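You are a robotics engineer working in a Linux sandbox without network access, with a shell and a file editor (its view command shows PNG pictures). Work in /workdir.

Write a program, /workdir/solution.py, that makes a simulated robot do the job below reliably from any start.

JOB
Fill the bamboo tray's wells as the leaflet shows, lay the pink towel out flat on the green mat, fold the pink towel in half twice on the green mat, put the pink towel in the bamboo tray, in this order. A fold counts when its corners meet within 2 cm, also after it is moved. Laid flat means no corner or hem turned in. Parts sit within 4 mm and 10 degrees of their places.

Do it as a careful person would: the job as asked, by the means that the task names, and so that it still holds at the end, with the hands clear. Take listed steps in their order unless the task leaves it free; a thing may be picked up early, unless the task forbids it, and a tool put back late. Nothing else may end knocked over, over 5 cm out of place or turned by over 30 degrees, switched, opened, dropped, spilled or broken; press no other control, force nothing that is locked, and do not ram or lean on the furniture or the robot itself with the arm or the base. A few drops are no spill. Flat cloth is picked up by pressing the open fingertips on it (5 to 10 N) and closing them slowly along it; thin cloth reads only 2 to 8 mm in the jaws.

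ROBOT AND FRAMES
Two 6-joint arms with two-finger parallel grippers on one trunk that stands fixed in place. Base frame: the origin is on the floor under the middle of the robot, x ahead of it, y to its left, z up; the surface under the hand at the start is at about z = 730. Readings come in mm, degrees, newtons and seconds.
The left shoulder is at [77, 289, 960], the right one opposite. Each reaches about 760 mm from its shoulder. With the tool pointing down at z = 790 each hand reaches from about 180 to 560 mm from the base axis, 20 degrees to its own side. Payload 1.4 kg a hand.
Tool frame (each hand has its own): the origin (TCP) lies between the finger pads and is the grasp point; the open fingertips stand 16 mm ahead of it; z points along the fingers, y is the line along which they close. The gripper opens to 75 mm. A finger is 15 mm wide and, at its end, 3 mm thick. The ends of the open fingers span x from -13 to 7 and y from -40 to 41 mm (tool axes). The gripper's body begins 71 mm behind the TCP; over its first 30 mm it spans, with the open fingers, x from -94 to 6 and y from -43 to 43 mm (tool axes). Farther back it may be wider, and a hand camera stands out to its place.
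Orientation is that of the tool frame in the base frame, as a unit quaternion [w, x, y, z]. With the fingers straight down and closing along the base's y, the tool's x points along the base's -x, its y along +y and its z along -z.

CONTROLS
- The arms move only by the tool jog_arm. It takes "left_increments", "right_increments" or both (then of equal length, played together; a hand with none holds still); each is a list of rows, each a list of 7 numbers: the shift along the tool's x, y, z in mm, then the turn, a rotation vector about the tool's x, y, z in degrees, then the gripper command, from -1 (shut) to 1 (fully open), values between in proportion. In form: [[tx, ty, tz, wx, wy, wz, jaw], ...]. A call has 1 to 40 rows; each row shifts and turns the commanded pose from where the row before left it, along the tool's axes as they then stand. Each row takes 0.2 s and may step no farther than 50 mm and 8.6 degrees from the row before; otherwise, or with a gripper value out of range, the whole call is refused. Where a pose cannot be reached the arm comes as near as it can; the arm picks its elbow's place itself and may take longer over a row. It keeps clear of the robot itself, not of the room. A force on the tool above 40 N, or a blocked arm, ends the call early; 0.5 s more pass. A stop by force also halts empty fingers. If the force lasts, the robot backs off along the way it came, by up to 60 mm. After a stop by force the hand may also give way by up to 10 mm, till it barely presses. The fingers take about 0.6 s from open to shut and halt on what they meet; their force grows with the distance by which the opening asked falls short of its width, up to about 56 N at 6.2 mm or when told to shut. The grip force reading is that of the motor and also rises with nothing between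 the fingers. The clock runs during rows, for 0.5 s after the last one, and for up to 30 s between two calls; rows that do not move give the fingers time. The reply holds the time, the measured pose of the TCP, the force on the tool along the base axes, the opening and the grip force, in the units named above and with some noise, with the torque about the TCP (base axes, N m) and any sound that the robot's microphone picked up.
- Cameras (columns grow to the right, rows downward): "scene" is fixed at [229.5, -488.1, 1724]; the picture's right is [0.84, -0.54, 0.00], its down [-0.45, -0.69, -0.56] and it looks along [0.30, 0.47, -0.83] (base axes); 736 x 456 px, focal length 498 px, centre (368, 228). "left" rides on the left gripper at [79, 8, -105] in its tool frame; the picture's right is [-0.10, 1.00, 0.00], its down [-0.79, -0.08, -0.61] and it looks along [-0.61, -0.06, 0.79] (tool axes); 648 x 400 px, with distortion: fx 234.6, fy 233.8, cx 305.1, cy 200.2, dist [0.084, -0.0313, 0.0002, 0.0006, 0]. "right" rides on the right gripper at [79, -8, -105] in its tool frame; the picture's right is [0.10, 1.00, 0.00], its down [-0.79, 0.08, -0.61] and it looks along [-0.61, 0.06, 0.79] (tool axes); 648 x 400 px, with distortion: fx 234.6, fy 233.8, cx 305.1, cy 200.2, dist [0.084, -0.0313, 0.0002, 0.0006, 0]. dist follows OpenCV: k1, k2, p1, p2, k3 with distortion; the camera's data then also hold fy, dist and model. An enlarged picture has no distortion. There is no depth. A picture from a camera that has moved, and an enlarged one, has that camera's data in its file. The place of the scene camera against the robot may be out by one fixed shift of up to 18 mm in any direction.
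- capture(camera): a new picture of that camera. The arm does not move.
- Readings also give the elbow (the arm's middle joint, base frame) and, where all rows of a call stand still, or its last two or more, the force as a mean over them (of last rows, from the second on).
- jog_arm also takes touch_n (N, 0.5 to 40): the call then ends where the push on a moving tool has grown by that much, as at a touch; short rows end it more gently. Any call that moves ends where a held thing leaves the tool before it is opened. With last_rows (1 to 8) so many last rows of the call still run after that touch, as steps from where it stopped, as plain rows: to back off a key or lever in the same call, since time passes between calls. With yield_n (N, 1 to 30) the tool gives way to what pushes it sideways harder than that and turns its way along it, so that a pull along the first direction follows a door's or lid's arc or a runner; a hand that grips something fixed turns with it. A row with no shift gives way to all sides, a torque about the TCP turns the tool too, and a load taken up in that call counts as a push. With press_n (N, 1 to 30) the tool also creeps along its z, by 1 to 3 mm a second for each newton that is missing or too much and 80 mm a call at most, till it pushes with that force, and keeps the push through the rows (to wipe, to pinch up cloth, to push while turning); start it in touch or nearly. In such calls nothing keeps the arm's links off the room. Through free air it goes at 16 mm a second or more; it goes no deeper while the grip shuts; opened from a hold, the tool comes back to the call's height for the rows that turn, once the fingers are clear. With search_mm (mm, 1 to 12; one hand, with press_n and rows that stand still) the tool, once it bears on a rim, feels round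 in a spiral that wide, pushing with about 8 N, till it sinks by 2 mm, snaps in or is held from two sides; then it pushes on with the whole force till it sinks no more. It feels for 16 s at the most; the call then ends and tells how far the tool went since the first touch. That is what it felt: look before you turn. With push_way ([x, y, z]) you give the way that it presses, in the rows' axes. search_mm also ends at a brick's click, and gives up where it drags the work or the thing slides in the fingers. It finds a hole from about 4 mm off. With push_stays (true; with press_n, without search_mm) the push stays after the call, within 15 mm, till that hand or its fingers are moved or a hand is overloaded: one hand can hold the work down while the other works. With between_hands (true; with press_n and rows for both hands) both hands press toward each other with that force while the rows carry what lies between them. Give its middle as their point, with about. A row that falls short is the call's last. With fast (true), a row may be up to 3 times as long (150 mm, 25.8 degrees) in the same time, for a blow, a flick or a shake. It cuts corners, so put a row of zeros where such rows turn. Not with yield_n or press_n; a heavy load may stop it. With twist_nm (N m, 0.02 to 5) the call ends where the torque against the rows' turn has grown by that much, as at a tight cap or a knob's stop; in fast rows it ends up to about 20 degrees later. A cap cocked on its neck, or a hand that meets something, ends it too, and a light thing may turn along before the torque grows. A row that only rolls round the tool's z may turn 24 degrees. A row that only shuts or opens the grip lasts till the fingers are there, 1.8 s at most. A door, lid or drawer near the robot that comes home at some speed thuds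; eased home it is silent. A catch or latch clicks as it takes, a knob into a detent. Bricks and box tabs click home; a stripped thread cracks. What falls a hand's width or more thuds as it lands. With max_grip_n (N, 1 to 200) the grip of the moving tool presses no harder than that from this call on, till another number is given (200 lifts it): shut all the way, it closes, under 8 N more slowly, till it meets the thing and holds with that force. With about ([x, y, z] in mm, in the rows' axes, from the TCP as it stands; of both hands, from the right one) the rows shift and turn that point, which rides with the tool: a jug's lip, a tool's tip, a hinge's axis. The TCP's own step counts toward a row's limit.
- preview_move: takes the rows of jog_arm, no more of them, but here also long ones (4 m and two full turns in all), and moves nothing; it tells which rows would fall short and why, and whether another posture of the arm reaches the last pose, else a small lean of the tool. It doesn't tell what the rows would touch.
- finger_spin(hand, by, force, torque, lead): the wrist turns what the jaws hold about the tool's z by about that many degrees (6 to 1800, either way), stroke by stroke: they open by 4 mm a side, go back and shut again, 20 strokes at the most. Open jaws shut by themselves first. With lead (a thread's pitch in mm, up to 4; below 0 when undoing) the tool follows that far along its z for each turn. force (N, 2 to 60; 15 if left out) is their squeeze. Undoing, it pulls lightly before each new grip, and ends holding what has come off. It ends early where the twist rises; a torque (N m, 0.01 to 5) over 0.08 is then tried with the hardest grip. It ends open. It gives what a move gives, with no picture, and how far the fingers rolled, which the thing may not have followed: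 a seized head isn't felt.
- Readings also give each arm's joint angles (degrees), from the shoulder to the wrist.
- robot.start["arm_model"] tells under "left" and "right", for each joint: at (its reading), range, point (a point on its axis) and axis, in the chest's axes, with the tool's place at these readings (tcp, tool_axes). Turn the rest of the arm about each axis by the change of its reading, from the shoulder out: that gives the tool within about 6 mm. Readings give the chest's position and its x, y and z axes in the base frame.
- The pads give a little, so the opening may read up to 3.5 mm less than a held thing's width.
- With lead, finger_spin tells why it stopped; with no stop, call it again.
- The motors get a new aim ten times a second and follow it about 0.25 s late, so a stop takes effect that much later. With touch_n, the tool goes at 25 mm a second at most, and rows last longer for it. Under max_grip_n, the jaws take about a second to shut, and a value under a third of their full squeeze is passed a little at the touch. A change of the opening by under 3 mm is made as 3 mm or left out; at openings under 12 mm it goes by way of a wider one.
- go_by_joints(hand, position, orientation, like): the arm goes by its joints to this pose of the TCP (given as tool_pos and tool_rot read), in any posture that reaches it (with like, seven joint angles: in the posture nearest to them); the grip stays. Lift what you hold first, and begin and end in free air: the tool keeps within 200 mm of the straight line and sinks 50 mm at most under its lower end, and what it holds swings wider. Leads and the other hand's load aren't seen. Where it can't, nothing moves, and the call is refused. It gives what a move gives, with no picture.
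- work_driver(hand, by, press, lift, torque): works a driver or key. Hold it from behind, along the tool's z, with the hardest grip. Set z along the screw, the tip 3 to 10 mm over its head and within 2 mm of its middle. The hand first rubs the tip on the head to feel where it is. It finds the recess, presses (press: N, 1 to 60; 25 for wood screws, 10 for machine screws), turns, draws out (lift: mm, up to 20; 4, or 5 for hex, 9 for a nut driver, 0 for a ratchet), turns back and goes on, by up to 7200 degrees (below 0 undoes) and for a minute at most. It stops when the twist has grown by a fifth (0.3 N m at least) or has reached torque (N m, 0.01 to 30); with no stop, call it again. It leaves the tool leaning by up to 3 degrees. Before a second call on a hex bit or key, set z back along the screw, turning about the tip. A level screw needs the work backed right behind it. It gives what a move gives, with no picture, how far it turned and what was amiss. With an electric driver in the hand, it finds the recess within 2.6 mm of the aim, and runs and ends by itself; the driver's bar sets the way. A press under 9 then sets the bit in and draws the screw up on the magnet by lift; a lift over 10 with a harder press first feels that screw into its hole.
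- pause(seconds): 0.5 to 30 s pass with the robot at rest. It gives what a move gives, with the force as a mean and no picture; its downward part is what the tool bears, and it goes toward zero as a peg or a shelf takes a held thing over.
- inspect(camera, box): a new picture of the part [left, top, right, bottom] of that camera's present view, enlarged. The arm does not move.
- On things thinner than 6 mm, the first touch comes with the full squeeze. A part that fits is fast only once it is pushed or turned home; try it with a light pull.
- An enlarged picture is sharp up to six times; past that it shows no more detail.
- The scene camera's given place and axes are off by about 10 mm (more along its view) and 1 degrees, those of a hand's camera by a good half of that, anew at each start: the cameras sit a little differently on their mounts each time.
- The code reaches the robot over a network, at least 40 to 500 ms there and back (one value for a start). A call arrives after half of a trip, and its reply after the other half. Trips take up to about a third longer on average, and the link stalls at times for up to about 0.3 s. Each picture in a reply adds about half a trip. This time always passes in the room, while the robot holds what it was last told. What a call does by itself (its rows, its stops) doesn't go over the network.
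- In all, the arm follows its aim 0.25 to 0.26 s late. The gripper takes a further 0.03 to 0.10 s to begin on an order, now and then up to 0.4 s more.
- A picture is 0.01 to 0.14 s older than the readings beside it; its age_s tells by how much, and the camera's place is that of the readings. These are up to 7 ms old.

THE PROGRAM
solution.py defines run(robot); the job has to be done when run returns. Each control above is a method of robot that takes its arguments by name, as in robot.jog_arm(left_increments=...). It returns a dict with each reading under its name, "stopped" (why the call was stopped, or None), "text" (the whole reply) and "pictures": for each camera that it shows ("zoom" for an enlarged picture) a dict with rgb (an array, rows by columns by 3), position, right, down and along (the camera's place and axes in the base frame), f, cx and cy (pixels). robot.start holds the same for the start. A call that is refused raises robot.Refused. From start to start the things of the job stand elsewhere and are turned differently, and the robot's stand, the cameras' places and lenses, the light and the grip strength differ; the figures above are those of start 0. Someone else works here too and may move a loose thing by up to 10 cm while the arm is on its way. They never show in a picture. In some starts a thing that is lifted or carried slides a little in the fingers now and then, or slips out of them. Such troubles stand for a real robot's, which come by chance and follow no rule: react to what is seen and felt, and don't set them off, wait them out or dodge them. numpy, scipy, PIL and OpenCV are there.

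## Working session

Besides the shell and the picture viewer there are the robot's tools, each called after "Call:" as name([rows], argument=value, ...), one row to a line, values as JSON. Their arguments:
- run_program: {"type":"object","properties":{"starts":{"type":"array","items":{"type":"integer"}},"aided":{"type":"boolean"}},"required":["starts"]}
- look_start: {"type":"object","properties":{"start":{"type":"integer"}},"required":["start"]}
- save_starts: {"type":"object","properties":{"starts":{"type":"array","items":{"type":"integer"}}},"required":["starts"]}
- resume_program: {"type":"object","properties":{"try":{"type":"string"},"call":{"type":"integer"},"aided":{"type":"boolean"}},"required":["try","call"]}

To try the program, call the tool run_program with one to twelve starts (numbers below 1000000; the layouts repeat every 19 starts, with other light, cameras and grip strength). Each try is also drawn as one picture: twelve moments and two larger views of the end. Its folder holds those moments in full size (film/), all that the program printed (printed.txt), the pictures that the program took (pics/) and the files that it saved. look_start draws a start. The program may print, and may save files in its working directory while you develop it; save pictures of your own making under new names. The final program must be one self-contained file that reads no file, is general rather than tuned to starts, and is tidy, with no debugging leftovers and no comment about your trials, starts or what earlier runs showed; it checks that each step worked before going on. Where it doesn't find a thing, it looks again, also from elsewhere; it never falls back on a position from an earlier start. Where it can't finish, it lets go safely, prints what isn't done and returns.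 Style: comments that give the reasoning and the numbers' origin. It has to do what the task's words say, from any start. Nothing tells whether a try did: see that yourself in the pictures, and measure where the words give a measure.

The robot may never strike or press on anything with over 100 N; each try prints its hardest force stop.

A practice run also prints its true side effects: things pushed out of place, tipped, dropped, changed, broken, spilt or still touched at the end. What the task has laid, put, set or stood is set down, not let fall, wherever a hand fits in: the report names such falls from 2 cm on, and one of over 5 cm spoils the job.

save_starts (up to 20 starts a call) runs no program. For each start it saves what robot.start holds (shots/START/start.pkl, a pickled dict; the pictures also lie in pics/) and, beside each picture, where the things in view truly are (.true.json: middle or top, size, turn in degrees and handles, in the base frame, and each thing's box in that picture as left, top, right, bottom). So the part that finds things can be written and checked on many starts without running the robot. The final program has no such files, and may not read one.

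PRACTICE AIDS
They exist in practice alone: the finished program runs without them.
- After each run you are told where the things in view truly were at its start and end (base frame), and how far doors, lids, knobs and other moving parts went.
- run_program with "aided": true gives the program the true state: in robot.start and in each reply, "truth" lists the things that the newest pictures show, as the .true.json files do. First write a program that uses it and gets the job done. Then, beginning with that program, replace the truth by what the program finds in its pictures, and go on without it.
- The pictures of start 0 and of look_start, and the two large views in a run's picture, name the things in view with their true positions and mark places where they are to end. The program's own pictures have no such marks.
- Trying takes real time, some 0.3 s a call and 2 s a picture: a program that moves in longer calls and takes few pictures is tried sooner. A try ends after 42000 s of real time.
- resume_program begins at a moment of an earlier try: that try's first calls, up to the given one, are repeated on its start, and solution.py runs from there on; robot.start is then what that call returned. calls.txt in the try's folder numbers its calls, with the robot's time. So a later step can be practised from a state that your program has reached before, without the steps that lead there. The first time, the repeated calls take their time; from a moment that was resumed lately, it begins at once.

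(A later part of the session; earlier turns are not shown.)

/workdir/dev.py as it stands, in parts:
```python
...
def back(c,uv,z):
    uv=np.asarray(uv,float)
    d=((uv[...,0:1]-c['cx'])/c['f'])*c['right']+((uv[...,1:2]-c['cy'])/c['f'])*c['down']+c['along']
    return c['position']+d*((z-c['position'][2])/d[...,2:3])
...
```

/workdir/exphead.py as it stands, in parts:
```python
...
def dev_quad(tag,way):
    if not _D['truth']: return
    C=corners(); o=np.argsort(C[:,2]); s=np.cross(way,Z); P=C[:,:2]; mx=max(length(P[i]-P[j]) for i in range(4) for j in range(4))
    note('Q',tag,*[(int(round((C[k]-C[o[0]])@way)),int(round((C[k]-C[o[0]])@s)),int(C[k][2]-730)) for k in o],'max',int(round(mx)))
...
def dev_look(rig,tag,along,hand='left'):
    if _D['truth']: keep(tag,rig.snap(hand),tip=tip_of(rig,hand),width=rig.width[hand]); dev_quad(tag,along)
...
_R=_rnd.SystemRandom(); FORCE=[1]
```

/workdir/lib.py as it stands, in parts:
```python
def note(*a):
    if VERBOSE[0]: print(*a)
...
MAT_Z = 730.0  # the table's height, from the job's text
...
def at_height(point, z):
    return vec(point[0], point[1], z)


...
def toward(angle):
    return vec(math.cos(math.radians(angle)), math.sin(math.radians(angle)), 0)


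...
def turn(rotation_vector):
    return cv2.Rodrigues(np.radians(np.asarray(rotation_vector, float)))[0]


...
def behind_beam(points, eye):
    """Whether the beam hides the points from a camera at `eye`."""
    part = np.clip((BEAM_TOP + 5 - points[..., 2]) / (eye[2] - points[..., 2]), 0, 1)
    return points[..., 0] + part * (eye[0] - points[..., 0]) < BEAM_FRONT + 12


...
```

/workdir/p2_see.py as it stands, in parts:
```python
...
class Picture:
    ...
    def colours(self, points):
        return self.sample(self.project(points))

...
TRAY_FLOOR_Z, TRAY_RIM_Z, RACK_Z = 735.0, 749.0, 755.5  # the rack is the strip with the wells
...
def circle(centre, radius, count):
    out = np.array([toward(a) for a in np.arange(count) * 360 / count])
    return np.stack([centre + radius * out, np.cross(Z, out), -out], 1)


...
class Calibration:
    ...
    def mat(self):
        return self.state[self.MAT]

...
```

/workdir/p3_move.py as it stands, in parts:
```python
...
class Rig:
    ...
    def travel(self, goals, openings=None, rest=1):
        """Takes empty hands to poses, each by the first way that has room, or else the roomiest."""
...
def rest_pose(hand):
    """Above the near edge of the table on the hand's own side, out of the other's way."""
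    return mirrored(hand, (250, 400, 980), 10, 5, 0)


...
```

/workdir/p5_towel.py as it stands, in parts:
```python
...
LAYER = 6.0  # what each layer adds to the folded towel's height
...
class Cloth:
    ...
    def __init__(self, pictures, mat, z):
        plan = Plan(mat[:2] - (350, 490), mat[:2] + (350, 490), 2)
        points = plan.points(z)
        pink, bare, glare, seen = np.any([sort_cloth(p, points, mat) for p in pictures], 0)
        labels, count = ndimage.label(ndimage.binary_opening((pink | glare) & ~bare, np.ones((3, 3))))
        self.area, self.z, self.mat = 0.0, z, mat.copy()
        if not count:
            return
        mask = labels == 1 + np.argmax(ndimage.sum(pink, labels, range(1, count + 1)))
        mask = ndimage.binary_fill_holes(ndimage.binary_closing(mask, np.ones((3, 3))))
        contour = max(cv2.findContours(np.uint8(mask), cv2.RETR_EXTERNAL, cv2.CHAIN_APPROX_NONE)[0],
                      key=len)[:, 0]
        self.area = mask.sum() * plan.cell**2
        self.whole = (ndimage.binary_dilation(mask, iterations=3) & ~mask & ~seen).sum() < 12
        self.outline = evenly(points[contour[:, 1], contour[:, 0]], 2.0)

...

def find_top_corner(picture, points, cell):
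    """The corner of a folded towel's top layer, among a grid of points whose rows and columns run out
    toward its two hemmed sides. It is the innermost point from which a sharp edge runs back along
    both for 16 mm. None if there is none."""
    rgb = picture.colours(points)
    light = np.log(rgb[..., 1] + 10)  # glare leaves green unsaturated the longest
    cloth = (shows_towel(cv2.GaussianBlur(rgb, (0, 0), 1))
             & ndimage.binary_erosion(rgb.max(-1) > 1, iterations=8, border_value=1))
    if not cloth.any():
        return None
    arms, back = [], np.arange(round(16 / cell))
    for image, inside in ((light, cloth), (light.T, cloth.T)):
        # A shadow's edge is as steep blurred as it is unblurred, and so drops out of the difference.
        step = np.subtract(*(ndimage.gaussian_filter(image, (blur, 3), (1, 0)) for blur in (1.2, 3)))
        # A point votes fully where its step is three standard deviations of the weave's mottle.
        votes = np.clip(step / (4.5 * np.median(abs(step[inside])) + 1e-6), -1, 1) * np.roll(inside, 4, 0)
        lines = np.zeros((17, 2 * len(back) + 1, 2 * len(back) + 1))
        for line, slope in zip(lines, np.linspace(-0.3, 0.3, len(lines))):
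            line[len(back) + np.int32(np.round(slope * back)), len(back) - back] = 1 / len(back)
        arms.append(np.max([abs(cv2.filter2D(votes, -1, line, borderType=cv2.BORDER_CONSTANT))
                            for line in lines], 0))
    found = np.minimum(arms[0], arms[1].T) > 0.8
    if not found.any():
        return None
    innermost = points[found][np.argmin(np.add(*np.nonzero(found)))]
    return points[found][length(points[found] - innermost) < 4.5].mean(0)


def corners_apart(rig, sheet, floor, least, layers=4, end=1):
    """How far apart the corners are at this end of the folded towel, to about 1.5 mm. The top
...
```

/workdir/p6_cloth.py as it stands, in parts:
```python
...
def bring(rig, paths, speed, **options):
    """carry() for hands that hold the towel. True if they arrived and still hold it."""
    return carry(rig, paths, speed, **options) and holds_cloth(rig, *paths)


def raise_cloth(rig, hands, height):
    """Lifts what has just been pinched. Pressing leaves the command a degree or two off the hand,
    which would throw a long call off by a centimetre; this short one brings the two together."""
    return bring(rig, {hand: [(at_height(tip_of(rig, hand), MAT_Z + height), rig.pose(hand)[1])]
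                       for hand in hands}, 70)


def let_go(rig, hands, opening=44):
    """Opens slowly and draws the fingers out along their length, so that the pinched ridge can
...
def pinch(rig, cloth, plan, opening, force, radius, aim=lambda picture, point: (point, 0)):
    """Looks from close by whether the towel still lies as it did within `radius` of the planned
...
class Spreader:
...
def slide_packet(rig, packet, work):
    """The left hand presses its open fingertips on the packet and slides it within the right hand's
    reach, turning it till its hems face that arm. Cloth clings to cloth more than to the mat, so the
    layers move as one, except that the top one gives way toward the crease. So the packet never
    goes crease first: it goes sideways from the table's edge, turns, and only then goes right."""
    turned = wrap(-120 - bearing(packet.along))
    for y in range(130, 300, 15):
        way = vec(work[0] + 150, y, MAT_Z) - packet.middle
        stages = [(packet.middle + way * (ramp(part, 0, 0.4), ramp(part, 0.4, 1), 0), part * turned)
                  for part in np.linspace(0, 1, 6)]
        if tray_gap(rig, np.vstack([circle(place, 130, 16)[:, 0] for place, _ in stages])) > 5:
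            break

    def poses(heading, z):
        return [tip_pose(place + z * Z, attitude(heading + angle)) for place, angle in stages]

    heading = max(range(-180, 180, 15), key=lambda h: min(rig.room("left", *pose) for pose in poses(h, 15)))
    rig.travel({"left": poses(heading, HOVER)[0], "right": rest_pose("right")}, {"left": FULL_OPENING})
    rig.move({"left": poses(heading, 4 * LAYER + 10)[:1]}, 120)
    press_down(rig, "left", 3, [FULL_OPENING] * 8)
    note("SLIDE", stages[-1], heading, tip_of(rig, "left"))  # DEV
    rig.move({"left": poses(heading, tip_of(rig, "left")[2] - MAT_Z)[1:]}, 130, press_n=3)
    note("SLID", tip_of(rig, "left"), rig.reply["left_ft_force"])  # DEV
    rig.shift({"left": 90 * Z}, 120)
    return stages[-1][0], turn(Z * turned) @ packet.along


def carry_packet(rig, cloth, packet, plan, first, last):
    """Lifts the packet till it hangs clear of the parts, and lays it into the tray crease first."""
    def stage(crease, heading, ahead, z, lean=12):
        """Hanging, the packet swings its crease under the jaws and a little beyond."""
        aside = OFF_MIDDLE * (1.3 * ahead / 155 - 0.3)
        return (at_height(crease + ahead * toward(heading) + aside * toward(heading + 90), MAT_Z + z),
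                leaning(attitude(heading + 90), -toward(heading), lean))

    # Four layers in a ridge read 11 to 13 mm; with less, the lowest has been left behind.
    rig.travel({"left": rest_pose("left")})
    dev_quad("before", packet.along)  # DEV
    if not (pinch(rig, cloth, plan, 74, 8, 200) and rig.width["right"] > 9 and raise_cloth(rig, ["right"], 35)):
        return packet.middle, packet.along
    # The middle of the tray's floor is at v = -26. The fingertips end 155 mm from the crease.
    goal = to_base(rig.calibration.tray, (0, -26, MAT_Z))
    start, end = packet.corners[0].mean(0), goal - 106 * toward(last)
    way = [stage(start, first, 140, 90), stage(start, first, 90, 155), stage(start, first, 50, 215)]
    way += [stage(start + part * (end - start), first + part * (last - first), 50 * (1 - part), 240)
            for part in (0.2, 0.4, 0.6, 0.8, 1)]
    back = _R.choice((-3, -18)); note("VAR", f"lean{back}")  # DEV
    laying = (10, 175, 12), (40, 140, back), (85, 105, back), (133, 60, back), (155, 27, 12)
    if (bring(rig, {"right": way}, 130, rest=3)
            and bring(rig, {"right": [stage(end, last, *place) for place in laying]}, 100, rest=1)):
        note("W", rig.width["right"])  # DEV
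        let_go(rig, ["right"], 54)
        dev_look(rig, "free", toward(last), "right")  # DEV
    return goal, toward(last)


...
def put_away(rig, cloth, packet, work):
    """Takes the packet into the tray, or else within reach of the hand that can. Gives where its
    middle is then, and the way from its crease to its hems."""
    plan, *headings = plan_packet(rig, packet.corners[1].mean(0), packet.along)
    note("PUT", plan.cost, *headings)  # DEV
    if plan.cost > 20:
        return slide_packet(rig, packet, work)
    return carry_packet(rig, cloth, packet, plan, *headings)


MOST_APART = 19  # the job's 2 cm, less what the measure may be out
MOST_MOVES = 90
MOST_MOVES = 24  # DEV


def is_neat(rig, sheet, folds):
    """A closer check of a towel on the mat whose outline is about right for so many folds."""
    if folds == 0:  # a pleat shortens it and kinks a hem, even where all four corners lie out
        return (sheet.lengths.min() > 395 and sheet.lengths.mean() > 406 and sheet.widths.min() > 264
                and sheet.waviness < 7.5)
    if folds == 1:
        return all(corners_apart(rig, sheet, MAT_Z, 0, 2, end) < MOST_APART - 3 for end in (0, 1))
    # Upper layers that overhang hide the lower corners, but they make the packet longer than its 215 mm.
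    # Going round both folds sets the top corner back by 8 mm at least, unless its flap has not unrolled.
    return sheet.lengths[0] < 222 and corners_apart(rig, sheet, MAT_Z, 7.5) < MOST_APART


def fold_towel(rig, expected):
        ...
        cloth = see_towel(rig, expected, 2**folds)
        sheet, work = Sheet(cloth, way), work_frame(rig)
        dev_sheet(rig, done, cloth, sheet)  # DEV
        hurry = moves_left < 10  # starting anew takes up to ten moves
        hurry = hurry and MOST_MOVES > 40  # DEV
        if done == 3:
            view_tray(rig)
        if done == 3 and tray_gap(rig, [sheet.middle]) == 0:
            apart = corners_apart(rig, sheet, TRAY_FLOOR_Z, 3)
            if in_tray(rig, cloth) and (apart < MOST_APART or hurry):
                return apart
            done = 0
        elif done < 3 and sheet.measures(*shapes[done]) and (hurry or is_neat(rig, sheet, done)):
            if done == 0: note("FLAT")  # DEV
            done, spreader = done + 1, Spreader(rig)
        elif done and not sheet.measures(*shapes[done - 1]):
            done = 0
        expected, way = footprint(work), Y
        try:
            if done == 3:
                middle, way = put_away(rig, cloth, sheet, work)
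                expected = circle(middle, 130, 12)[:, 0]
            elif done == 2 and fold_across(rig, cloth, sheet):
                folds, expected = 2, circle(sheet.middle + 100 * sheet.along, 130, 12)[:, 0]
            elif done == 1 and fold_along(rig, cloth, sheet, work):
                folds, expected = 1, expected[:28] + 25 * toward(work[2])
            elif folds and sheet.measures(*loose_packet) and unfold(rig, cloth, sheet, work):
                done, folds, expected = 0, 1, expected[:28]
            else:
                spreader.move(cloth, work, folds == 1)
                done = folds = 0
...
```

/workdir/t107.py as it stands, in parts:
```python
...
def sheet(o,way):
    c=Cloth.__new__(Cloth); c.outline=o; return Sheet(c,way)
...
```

```bash
cd /workdir && cp p6_cloth.py p6_111.txt && cp p5_towel.py p5_111.txt && python3 - <<'E'
def sub(f,a,b):
    s=open(f).read(); assert s.count(a)==1,(f,a,s.count(a)); open(f,'w').write(s.replace(a,b))
f='p5_towel.py'
sub(f,"self.area, self.z, self.mat = 0.0, z, mat.copy()","self.area, self.z, self.mat, self.pictures = 0.0, z, mat.copy(), pictures")
sub(f,'''def find_top_corner(picture, points, cell):''','''def sharp_steps(rgb):
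    """The step in log brightness from row to row where one layer ends on another. A shadow's edge
    is as steep blurred as it is unblurred, and so drops out of the difference."""
    light = np.log(rgb[..., 1] + 10)  # glare leaves green unsaturated the longest
    return np.subtract(*(ndimage.gaussian_filter(light, (blur, 3), (1, 0)) for blur in (1.2, 3)))


def shows_flap(cloth, sheet):
    """Whether an edge runs across a quarter of the packet's top, as that of an end does which lies
    turned back. Such an edge steps by 0.025 a millimetre or more, and the weave by 0.01."""
    along, across = np.mgrid[-60:sheet.lengths.mean() / 2 - 28, -50:50][..., None]
    points = at_height(sheet.middle, MAT_Z + 4 * LAYER) + along * sheet.along + across * sheet.across
    for picture in cloth.pictures:
        rgb = picture.colours(points)
        seen = ndimage.binary_erosion((rgb.max(-1) > 1) & ~behind_beam(points, picture.place),
                                      iterations=12, border_value=1)
        if np.percentile(abs(sharp_steps(rgb) * seen).max(0), 75) > 0.017:
            return True
    return False


def find_top_corner(picture, points, cell):''')
sub(f,'''    light = np.log(rgb[..., 1] + 10)  # glare leaves green unsaturated the longest
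    cloth = (shows''','''    cloth = (shows''')
sub(f,'''    for image, inside in ((light, cloth), (light.T, cloth.T)):
        # A shadow's edge is as steep blurred as it is unblurred, and so drops out of the difference.
        step = np.subtract(*(ndimage.gaussian_filter(image, (blur, 3), (1, 0)) for blur in (1.2, 3)))
''','''    for step, inside in ((sharp_steps(rgb), cloth), (sharp_steps(rgb.swapaxes(0, 1)), cloth.T)):
''')
f='p6_cloth.py'
sub(f,'''    # Four layers in a ridge read 11 to 13 mm; with less, the lowest has been left behind.
    rig.travel({"left": rest_pose("left")})
    dev_quad("before", packet.along)  # DEV
    if not (pinch(rig, cloth, plan, 74, 8, 200) and rig.width["right"] > 9 and raise_cloth(rig, ["right"], 35)):
        return packet.middle, packet.along
''','''    # Four layers in a ridge read 12 to 16 mm, and settle to 10.3 or more as they hang. With less,
    # the lowest is not held, and ends up hidden some centimetres short of the others.
    rig.travel({"left": rest_pose("left")})
    dev_quad("before", packet.along)  # DEV
    if not pinch(rig, cloth, plan, 74, 8, 200):
        return packet.middle, packet.along, True
    if rig.width["right"] < 11.4 or not raise_cloth(rig, ["right"], 35):
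        return packet.middle, packet.along, False
''')
sub(f,'''    back = _R.choice((-3, -18)); note("VAR", f"lean{back}")  # DEV
    laying = (10, 175, 12), (40, 140, back), (85, 105, back), (133, 60, back), (155, 27, 12)
    if (bring(rig, {"right": way}, 130, rest=3)
            and bring(rig, {"right": [stage(end, last, *place) for place in laying]}, 100, rest=1)):
        note("W", rig.width["right"])  # DEV
        let_go(rig, ["right"], 54)
        dev_look(rig, "free", toward(last), "right")  # DEV
    return goal, toward(last)
''','''    # While it is laid, the fingers point ahead, which draws the lowest layer out with the others.
    laying = (10, 175), (40, 140, -18), (85, 105, -18), (133, 60, -18), (155, 27)
    if not (bring(rig, {"right": way}, 130, rest=3)
            and bring(rig, {"right": [stage(end, last, *place) for place in laying]}, 100, rest=1)):
        return goal, toward(last), False
    whole = rig.width["right"] > 10.1
    note("W", rig.width["right"])  # DEV
    let_go(rig, ["right"], 54)
    dev_look(rig, "free", toward(last), "right")  # DEV
    return goal, toward(last), whole
''')
sub(f,'''    middle is then, and the way from its crease to its hems."""''','''    middle is then, the way from its crease to its hems, and whether its layers have stayed together."""''')
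sub(f,'''    return stages[-1][0], turn(Z * turned) @ packet.along
''','''    return stages[-1][0], turn(Z * turned) @ packet.along, True
''')
sub(f,'''                middle, way = put_away(rig, cloth, sheet, work)
                expected = circle(middle, 130, 12)[:, 0]
''','''                middle, way, whole = put_away(rig, cloth, sheet, work)
                done, expected = 3 if whole or hurry else 0, circle(middle, 130, 12)[:, 0]
''')
sub(f,'''def is_neat(rig, sheet, folds):''','''def is_neat(rig, cloth, sheet, folds):''')
sub(f,'''is_neat(rig, sheet, done)''','''is_neat(rig, cloth, sheet, done)''')
sub(f,'''    # Upper layers that overhang hide the lower corners, but they make the packet longer than its 215 mm.
    # Going round both folds sets the top corner back by 8 mm at least, unless its flap has not unrolled.
    return sheet.lengths[0] < 222 and corners_apart(rig, sheet, MAT_Z, 7.5) < MOST_APART
''','''    # Upper layers that overhang hide the lower corners, but they make the packet longer than its 215 mm.
    return (sheet.lengths[0] < 222 and not shows_flap(cloth, sheet)
            and corners_apart(rig, sheet, MAT_Z, LEAST_APART) < MOST_APART)
''')
sub(f,'''MOST_APART = 19  # the job's 2 cm, less what the measure may be out
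''','''MOST_APART = 19  # the job's 2 cm, less what the measure may be out
# Going round both folds sets the top corner back by 8 mm at least. Where less shows, it covers others.
LEAST_APART = 7.5
''')
sub(f,"corners_apart(rig, sheet, TRAY_FLOOR_Z, 3)","corners_apart(rig, sheet, TRAY_FLOOR_Z, LEAST_APART)")
E
sed -n 60,500p p2_see.py
```

```text
    def hand_mask(self, opening):
        """The pixels that the hand's own fingers and body may cover at this opening."""
        mask = np.zeros(self.rgb.shape[:2], np.uint8)
        finger = FINGER_HULL + Y * opening / 2
        for hull in (finger, finger * (1, -1, 1), BODY_HULL):
            pixels = self.project(self.tool[0] + hull @ self.tool[1].T)
            cv2.fillConvexPoly(mask, cv2.convexHull(np.int32(pixels.round())), 1)
        return mask > 0


def chroma(rgb):
    """ln(R/G), ln(B/G) and brightness. The ratios hardly change with the light: about
    (-0.3, -0.07) on the mat, (0.25, -0.5) on bamboo, (0.4, 0.13) on the towel and (0, -0.06) on
    the table, each give or take 0.08. The 6 added tames the grain in dark places."""
    rgb = rgb + 6
    return np.log(rgb[..., 0] / rgb[..., 1]), np.log(rgb[..., 2] / rgb[..., 1]), rgb.max(-1)


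def is_mat(rgb):
    red, blue, light = chroma(rgb)
    return ramp(red, -0.07, -0.16) * ramp(blue, 0.25, 0.12) * ramp(light, 22, 40)


def is_wood(rgb):
    red, blue, light = chroma(rgb)
    return ramp(red, 0.03, 0.12) * ramp(blue, -0.2, -0.32) * ramp(light, 18, 32)


def is_pale(rgb):
    red, blue, light = chroma(rgb)
    return ramp(abs(red), 0.16, 0.1) * ramp(abs(blue + 0.07), 0.25, 0.17) * ramp(light, 60, 95)


def is_pink(rgb):
    red, blue, light = chroma(rgb)
    return (ramp(red, 0.08, 0.18) * ramp(blue, -0.14, -0.05) * ramp(red - blue, -0.08, 0.02)
            * ramp(light, 22, 36))


def gain(brighter, darker):
    return brighter.sum(-1) / (darker.sum(-1) + 1)


def mat_border(inside, outside):
    return is_mat(inside) * is_pale(outside) * ramp(gain(outside, inside), 1.05, 1.25)


def is_woody(rgb):
    """A laxer is_wood for places known to be on the tray, whose varnish may glare."""
    red, blue, light = chroma(rgb)
    return ramp(red - blue, 0.16, 0.26) * ramp(blue, -0.08, -0.15) * ramp(light, 18, 32)


def tray_border(inside, outside):
    return is_woody(inside) * np.maximum(is_mat(outside), is_pale(outside) * (1 - is_woody(outside)))


def well_border(inside, outside):
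    return (is_woody(outside) * ramp(gain(outside, inside), 1.12, 1.4)
            * ramp(chroma(inside)[1], -0.05, -0.2))


def find_borders(picture, pixels, normals, reach, border):
    """Searches along each outward normal, `reach` pixels either way, for the sharpest step whose
    two sides suit `border`. Gives which were found and how far out, to a part of a pixel."""
    steps = np.arange(-math.ceil(reach.max()) - 4, math.ceil(reach.max()) + 4.1, 0.5)
    line = picture.sample(pixels[:, None] + normals[:, None] * steps[None, :, None])
    inside, outside = (line[:, 2:-14] + line[:, 4:-12]) / 2, (line[:, 14:-2] + line[:, 12:-4]) / 2
    steps = steps[8:-8]
    suits = border(inside, outside) * (abs(steps) <= reach[:, None])
    slope = ((line[:, 9:-7] - line[:, 7:-9]) * unit(outside - inside)).sum(-1)
    score = suits * np.maximum(slope, 0) * (1 - 0.3 * abs(steps) / reach[:, None])
    best, rows = np.clip(score.argmax(1), 1, len(steps) - 2), np.arange(len(pixels))
    before, peak, after = (slope[rows, best + k] for k in (-1, 0, 1))
    shift = np.clip(0.5 * (before - after) / np.minimum(before - 2 * peak + after, -1e-6), -1, 1)
    return (suits[rows, best] > 0.4) & (score[rows, best] > 0), steps[best] + 0.5 * shift


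def outline_normals(picture, outline):
    """Pixels and outward unit normals of outline rows (point, tangent, inward direction)."""
    pixels = picture.project(outline[:, 0])
    tangent = picture.project(outline[:, 0] + outline[:, 1]) - pixels
    inward = picture.project(outline[:, 0] + outline[:, 2]) - pixels
    normals = unit(tangent[:, ::-1] * (-1, 1))
    return pixels, normals * np.where((normals * inward).sum(1) > 0, -1, 1)[:, None]


class Plan:
    """A grid on the table. Rows run along x and columns along y."""

    def __init__(self, low, high, cell):
        self.low, self.cell = vec(*low[:2]), cell
        xs, ys = (np.arange(low[k], high[k], cell) for k in (0, 1))
        self.xy = np.stack(np.meshgrid(xs, ys, indexing="ij"), -1)

    def points(self, z):
        return np.concatenate([self.xy, np.full(self.xy.shape[:2] + (1,), z)], -1)

    def view(self, picture, z):
        return picture.colours(self.points(z))

    def share(self, pictures, z, tests):
        """For each colour test, its share of the votes that all the tests get in a cell. The
        robot's own black parts pass no test, so what they hide counts for nothing."""
        views = [self.view(picture, z) for picture in pictures]
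        votes = [sum(test(view) for view in views) for test in tests]
        return [(v / np.maximum(sum(votes), 1)).astype(np.float32) for v in votes]

    def best_placement(self, layers, radius, yaws):
        """The (x, y, yaw) at which a pattern fits best, and its score in square millimetres.
        `layers` pairs a map with a function of (u, v) that weighs it around that place."""
        offsets = np.arange(-(radius // self.cell), radius // self.cell + 1) * self.cell
        dx, dy = np.meshgrid(offsets, offsets, indexing="ij")
        best = (None, -np.inf)
        for yaw in yaws:
            c, s, _ = toward(yaw)
            u, v = c * dx + s * dy, c * dy - s * dx
            score = sum(cv2.filter2D(layer, -1, weight(u, v).astype(np.float32),
                                     borderType=cv2.BORDER_CONSTANT) for layer, weight in layers)
            cell = np.unravel_index(score.argmax(), score.shape)
            if score[cell] * self.cell**2 > best[1]:
                best = (vec(*self.xy[cell], yaw), score[cell] * self.cell**2)
        return best


def in_box(u, v, half_u, half_v):
    return 1.0 * ((abs(u) <= half_u) & (abs(v) <= half_v))


# ---------------------------------------------------------------------------------------------
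# The mat and the tray, as measured in enlarged pictures. The tray's frame has u along the row of
# wells, from the first to the square one, and v from its middle toward the wells.
# ---------------------------------------------------------------------------------------------

MAT_HALF = (300.0, 440.0)
TRAY_HALF = (100.0, 165.0)
TRAY_FLOOR_Z, TRAY_RIM_Z, RACK_Z = 735.0, 749.0, 755.5  # the rack is the strip with the wells
WELL_FLOOR_Z = 738.0
RACK_FROM_V, WELL_V = 107.0, 136.0
WELL_U = (-77.5, -37.5, 2.5, 42.5, 80.7)
WELL_RADIUS, SQUARE_WELL_HALF = 16.8, 13.5
LEAFLET_HALF = 210.0


def straight(start, end, inward, spacing):
    start, end = vec(*start), vec(*end)
    count = max(2, int(length(end - start) / spacing))
    points = start + (end - start) * (np.arange(count)[:, None] + 0.5) / count
    return np.stack(np.broadcast_arrays(points, unit(end - start), vec(*inward)), 1)


def circle(centre, radius, count):
    out = np.array([toward(a) for a in np.arange(count) * 360 / count])
    return np.stack([centre + radius * out, np.cross(Z, out), -out], 1)


def mat_outline():
    u, v = MAT_HALF
    return np.vstack([straight((s * u, -v, MAT_Z), (s * u, v, MAT_Z), -s * X, 10) for s in (-1, 1)]
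                     + [straight((-u, s * v, MAT_Z), (u, s * v, MAT_Z), -s * Y, 10)
                        for s in (-1, 1)])


def tray_outline(eye):
    """From outside a wall its foot bounds the tray in the picture, from inside its top does."""
    u, v = TRAY_HALF
    parts = []
    for s in (-1, 1):
        rim, rack = (MAT_Z, MAT_Z) if s * eye[0] > u else (TRAY_RIM_Z, RACK_Z)
        parts += [straight((s * u, -v + 2, rim), (s * u, RACK_FROM_V - 12, rim), -s * X, 8),
                  straight((s * u, RACK_FROM_V + 2, rack), (s * u, v - 2, rack), -s * X, 5)]
        z = MAT_Z if s * eye[1] > v else RACK_Z if s > 0 else TRAY_RIM_Z
        parts.append(straight((2 - u, s * v, z), (u - 2, s * v, z), -s * Y, 6))
    return np.vstack(parts)


def wells_outline(numbers):
    rims = [circle(vec(u, WELL_V, RACK_Z), WELL_RADIUS, 20) for u in WELL_U[:4]]
    middles = vec(WELL_U[4], WELL_V, RACK_Z) + SQUARE_WELL_HALF * np.array([X, -X, Y, -Y])
    rims.append(np.vstack([straight(middle - 11 * along, middle + 11 * along, inward, 4) for
                           middle, along, inward in zip(middles, (Y, Y, X, X), (-X, X, -Y, Y))]))
    return np.array(rims)[sorted(numbers)].reshape(-1, 3, 3)


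def placed(outline, pose):
    moved = outline @ turn(Z * pose[2]).T
    moved[:, 0, :2] += pose[:2]
    return moved


TABLE = Plan((60, -800), (1000, 800), 5)  # all that the arms could reach, and the mat beyond it


def largest_part(mask):
    labels, count = ndimage.label(mask)
    return labels == 1 + np.bincount(labels[mask] - 1).argmax() if count else mask


def find_mat(pictures, yaws):
    """The rectangle that holds all the green and has bare table just outside. Dark floor is
    grainy and may pass for green here and there, so specks are opened away."""
    mat, pale, _, _ = TABLE.share(pictures, MAT_Z, (is_mat, is_pale, is_wood, is_pink))
    green = ndimage.binary_opening(mat > 0.6, np.ones((3, 3))).astype(np.float32)
    half_u, half_v = MAT_HALF

    def within(u, v):
        return in_box(u, v, half_u, half_v)

    def around(u, v):
        return in_box(u, v, half_u + 20, half_v + 20) - within(u, v)

    def edge(u, v):
        return within(u, v) - in_box(u, v, half_u - 20, half_v - 20)

    return TABLE.best_placement([(green, within), (pale, around), (mat, edge)], 550, yaws)[0]


def find_tray(pictures):
    """The tray's rectangle: bamboo within, mat or table around. Which end has the wells is
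    left open."""
    mat, pale, wood, _ = TABLE.share(pictures, 742, (is_mat, is_pale, is_wood, is_pink))
    half_u, half_v = TRAY_HALF

    def within(u, v):
        return in_box(u, v, half_u, half_v)

    def around(u, v):
        return in_box(u, v, half_u + 30, half_v + 30) - within(u, v)

    pose, score = TABLE.best_placement(
        [(wood - mat - 0.5 * pale, within), (mat + 0.5 * pale - wood, around)],
        240, range(0, 180, 3))
    return pose if score > 0.45 * 4 * half_u * half_v else None


def find_leaflet(pictures):
    """The foot of the standing leaflet: mat before it, and beyond it (+u) paper instead."""
    mat, pale, wood, _ = TABLE.share(pictures, MAT_Z, (is_mat, is_pale, is_wood, is_pink))
    green = cv2.morphologyEx(mat, cv2.MORPH_CLOSE, np.ones((3, 3)))
    before_far_edge = ndimage.binary_fill_holes(cv2.dilate(green, np.ones((1, 110))) > 0.5)
    paper = (pale + 0.3 * wood - mat) * before_far_edge
    pose, score = TABLE.best_placement(
        [(green, lambda u, v: in_box(u + 17.5, v, 15, LEAFLET_HALF)),
         (paper.astype(np.float32), lambda u, v: in_box(u - 17.5, v, 15, LEAFLET_HALF))],
        230, range(-40, 41, 2))
    return pose if score > 0.5 * 120 * LEAFLET_HALF else None


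def find_fingertips(pictures):
    """Pixels of the two open fingertips in pictures of one and the same part of a hand camera's
    view. The fingers stay put while the room moves, so only they are dark and grey in all of them.
    Too low a threshold loses a lit finger and too high a one adds shadows to it; a true tip stays where it
    is over many thresholds. Gives the possible pairs, the steadiest first."""
    light = cv2.GaussianBlur(np.mean([p.rgb.max(-1) + np.ptp(p.rgb, axis=-1) for p in pictures], 0), (0, 0), 1.0)
    middle, tips = light.shape[1] // 2, []
    for first, half in ((0, light[:, :middle]), (middle, light[:, middle:])):
        found = [(0, 0)]
        for level in np.geomspace(12, 200, 65):
            labels, _ = ndimage.label(half < level)
            if labels[-3].any():
                rows, cols = np.nonzero(labels == np.bincount(labels[-3][labels[-3] > 0]).argmax())
                found.append((first + cols[rows < rows.min() + 4].mean(), rows.min() - 0.5))
        found = np.array(found)
        agree = (length(found[:, None] - found) < 2.5) & (found[:, 1] > 5)
        tips.append([])
        while agree.sum(1).max() >= 4:
            same = agree[agree.sum(1).argmax()].copy()
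            tips[-1].append((same.sum(), found[same].mean(0)))
            agree[:, same] = False
    pairs = sorted(itertools.product(*tips), key=lambda pair: -pair[0][0] * pair[1][0])
    return [np.array([first, second]) for (_, first), (_, second) in pairs]


# ---------------------------------------------------------------------------------------------
# Calibration. The readings are degrees off and the cameras sit up to 2 cm off their places, so
# one Kalman filter follows these errors together with the mat and the tray. Every picture adds
# the edges it shows.
# ---------------------------------------------------------------------------------------------

class Calibration:
    # Per hand: joint offsets, the camera's shift and turn on its mount, and the joints' play at
    # the latest picture. The spreads are those that fitting many views of the mat gives.
    SPREAD = vec(1, 1, 1, 1.2, 2, 3, 7, 7, 12, 0.6, 0.6, 0.6, 0.1, 0.12, 0.15, 0.25, 0.25, 0.25)
    FIRST = {"left": 0, "right": 18}
    MAT, TRAY = slice(36, 39), slice(39, 42)
    # The corner of an open fingertip that shows uppermost in the hand's camera, in tool axes.
    TIPS = np.array([(7.0, -39.0, 15.0), (7.0, 39.0, 15.0)])

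    def __init__(self, start):
        self.state = np.zeros(42)
        self.state[self.TRAY] = (-5000, 0, 0)  # out of all pictures until it is found
        self.cov = np.diag(np.r_[self.SPREAD, self.SPREAD, np.ones(6)] ** 2)
        self.empty_wells = set(range(len(WELL_U)))  # a filled well's rim is hidden
        self.mount = {}
        for hand in HANDS:
            camera = Picture(start["pictures"][hand])
            axes = from_quaternion(start[hand + "_tool_rot"])
            self.mount[hand] = ((camera.place - start[hand + "_tool_pos"]) @ axes,
                                axes.T @ camera.axes)

    @property
    def mat(self):
        return self.state[self.MAT]

    @property
    def tray(self):
        return self.state[self.TRAY]

    def offsets(self, hand, state=None):
        mine = (self.state if state is None else state)[self.FIRST[hand]:]
        return mine[:6] + mine[12:18]

    def camera_in_tool(self, hand, state=None):
        mine = (self.state if state is None else state)[self.FIRST[hand]:]
        place, axes = self.mount[hand]
        return place + axes @ mine[6:9], axes @ turn(mine[9:12])

    def take(self, data, hand):
        """A Picture from a hand's camera, with the joint angles that its stated place implies."""
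        picture = Picture(data, hand)
        place, axes = self.mount[hand]
        tool = picture.axes @ axes.T
        picture.joints = inverse(hand, picture.place - tool @ place, tool)
        self.pose(picture)
        return picture

    def pose(self, picture, state=None):
        """Gives the picture the camera and tool pose that the state implies."""
        picture.tool = forward(picture.hand, picture.joints + self.offsets(picture.hand, state))
        place, axes = self.camera_in_tool(picture.hand, state)
        picture.place = picture.tool[0] + picture.tool[1] @ place
        picture.axes = picture.tool[1] @ axes

    def forget(self, part, spread, value=None):
        """Starts a part of the state afresh, with no ties to the rest."""
        self.cov[part, :] = self.cov[:, part] = 0
        self.cov[part, part] = np.diag(vec(*spread) ** 2)
        if value is not None:
            self.state[part] = value

    def loosen_tray(self, distance=0.7):
        """The tray is light, so since the last picture it may have been nudged by this much."""
        self.cov[self.TRAY, self.TRAY] += np.diag((distance * vec(1, 1, 0.3)) ** 2)

    def _slopes(self, picture, state, measure):
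        """A measure of the picture and its derivatives by the state."""
        first = self.FIRST[picture.hand]
        self.pose(picture, state)
        value = measure(state)
        slopes = np.zeros((len(value), len(state)))
        for k in [*range(first, first + 12), *range(36, 42)]:
            nudged = state.copy()
            nudged[k] += 0.01
            self.pose(picture, nudged)
            slopes[:, k] = (measure(nudged) - value) / 0.01
        slopes[:, first + 12:first + 18] = slopes[:, first:first + 6]
        self.pose(picture, state)
        return value, slopes

    def fit_fingertips(self, picture, tips):
        """Places the camera on its mount so that the fingertips show where they were seen."""
        def misfit(_):
            return (picture.project(picture.tool[0] + self.TIPS @ picture.tool[1].T) - tips).ravel()

        state, prior = self.state.copy(), np.linalg.inv(self.cov)
        noise = 0.4 * picture.focal[0] / 140  # 0.4 mm at the fingertips' distance
        for _ in range(4):
            value, slopes = self._slopes(picture, state, misfit)
            cov = np.linalg.inv(prior + slopes.T @ slopes / noise**2)
            state -= cov @ (slopes.T @ value / noise**2 + prior @ (state - self.state))
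        change = state - self.state
        if change @ prior @ change > 20:  # chance gives that once in 2000 times
            return False
        self.state, self.cov = state, cov
        return True

    def _edges(self, picture, state, widest):
        """The outline points found in the picture within `widest` pixels of where the state puts
        them: which outline each is on, how far off it is, how far it was sought, and its slopes."""
        self.pose(picture, state)
        outlines = [mat_outline(), tray_outline(from_base(state[self.TRAY], picture.place)),
                    wells_outline(self.empty_wells)]
        kinds = np.repeat(range(3), [len(o) for o in outlines])

        def rows(s):
            return np.vstack([placed(o, s[part]) for o, part
                              in zip(outlines, (self.MAT, self.TRAY, self.TRAY))])

        now = rows(state)
        pixels, normals = outline_normals(picture, now)
        _, slopes = self._slopes(picture, state,
                                 lambda s: (picture.project(rows(s)[:, 0]) * normals).sum(1))
        spread = np.sqrt(((slopes @ self.cov) * slopes).sum(1))
        # Never more than 60 mm away, or the leaflet's foot would pass for the mat's far edge.
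        limit = abs(((picture.project(now[:, 0] + 60 * now[:, 2]) - pixels) * normals).sum(1))
        reach = np.clip(np.minimum(3.5 * spread, limit), 3, widest)
        # The wells look alike, so they wait until the search cannot stray to the next one.
        usable = picture.holds(pixels, 4) & ((kinds < 2) | (widest <= 6))
        found, shift = np.zeros(len(kinds), bool), np.zeros(len(kinds))
        for kind, border in enumerate((mat_border, tray_border, well_border)):
            some = usable & (kinds == kind)
            if some.any():
                found[some], shift[some] = find_borders(picture, pixels[some], normals[some],
                                                        reach[some], border)
        return kinds[found], shift[found], reach[found], slopes[found]

    def observe(self, *pictures):
        """Fits the outlines of the mat, the tray and the wells to whole pictures, and keeps what
        that teaches if it is plausible. Gives how many points of each outline fitted. One picture
        is fitted finely; several at once are for a start from afar, and share one play."""
        for first in {self.FIRST[picture.hand] for picture in pictures}:
            self.forget(slice(first + 12, first + 18), self.SPREAD[12:], 0)
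        state, prior = self.state.copy(), np.linalg.inv(self.cov)
        single = len(pictures) == 1
        # Neighbouring points err together, hence 1.5 pixels a point though each is good to 0.2.
        noise, fit = (1.5, 1.0) if single else (5.0, 2.0)
        for widest in (45, 25, 12, 6, 3, 3) if single else (45, 45, 30, 20, 12, 6, 4):
            kinds, shift, reach, slopes = map(np.concatenate, zip(
                *[self._edges(picture, state, widest) for picture in pictures]))
            step, scale = np.zeros(len(state)), np.maximum(reach / 6, 0.6 * fit)
            for softer in (4, 2, 1, 1):  # points far off (shadows, things in front) count little
                weight = 1 / (1 + ((shift - slopes @ step) / (softer * scale)) ** 2) / noise**2
                cov = np.linalg.inv(prior + slopes.T @ (slopes * weight[:, None]))
                step = cov @ (slopes.T @ (weight * shift) - prior @ (state - self.state))
            state += step
        fitted = np.bincount(kinds[abs(shift - slopes @ step) < fit], minlength=3)
        change = state - self.state
        note("observe", len(pictures), fitted, len(kinds), round(change @ prior @ change, 1))  # DEV
        if change @ prior @ change < (60 if single else 120) and fitted.sum() >= 0.65 * len(kinds):
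            self.state, self.cov = state, (cov + cov.T) / 2
        else:
            fitted[:] = 0
        for picture in pictures:
            self.pose(picture)
        return fitted
```

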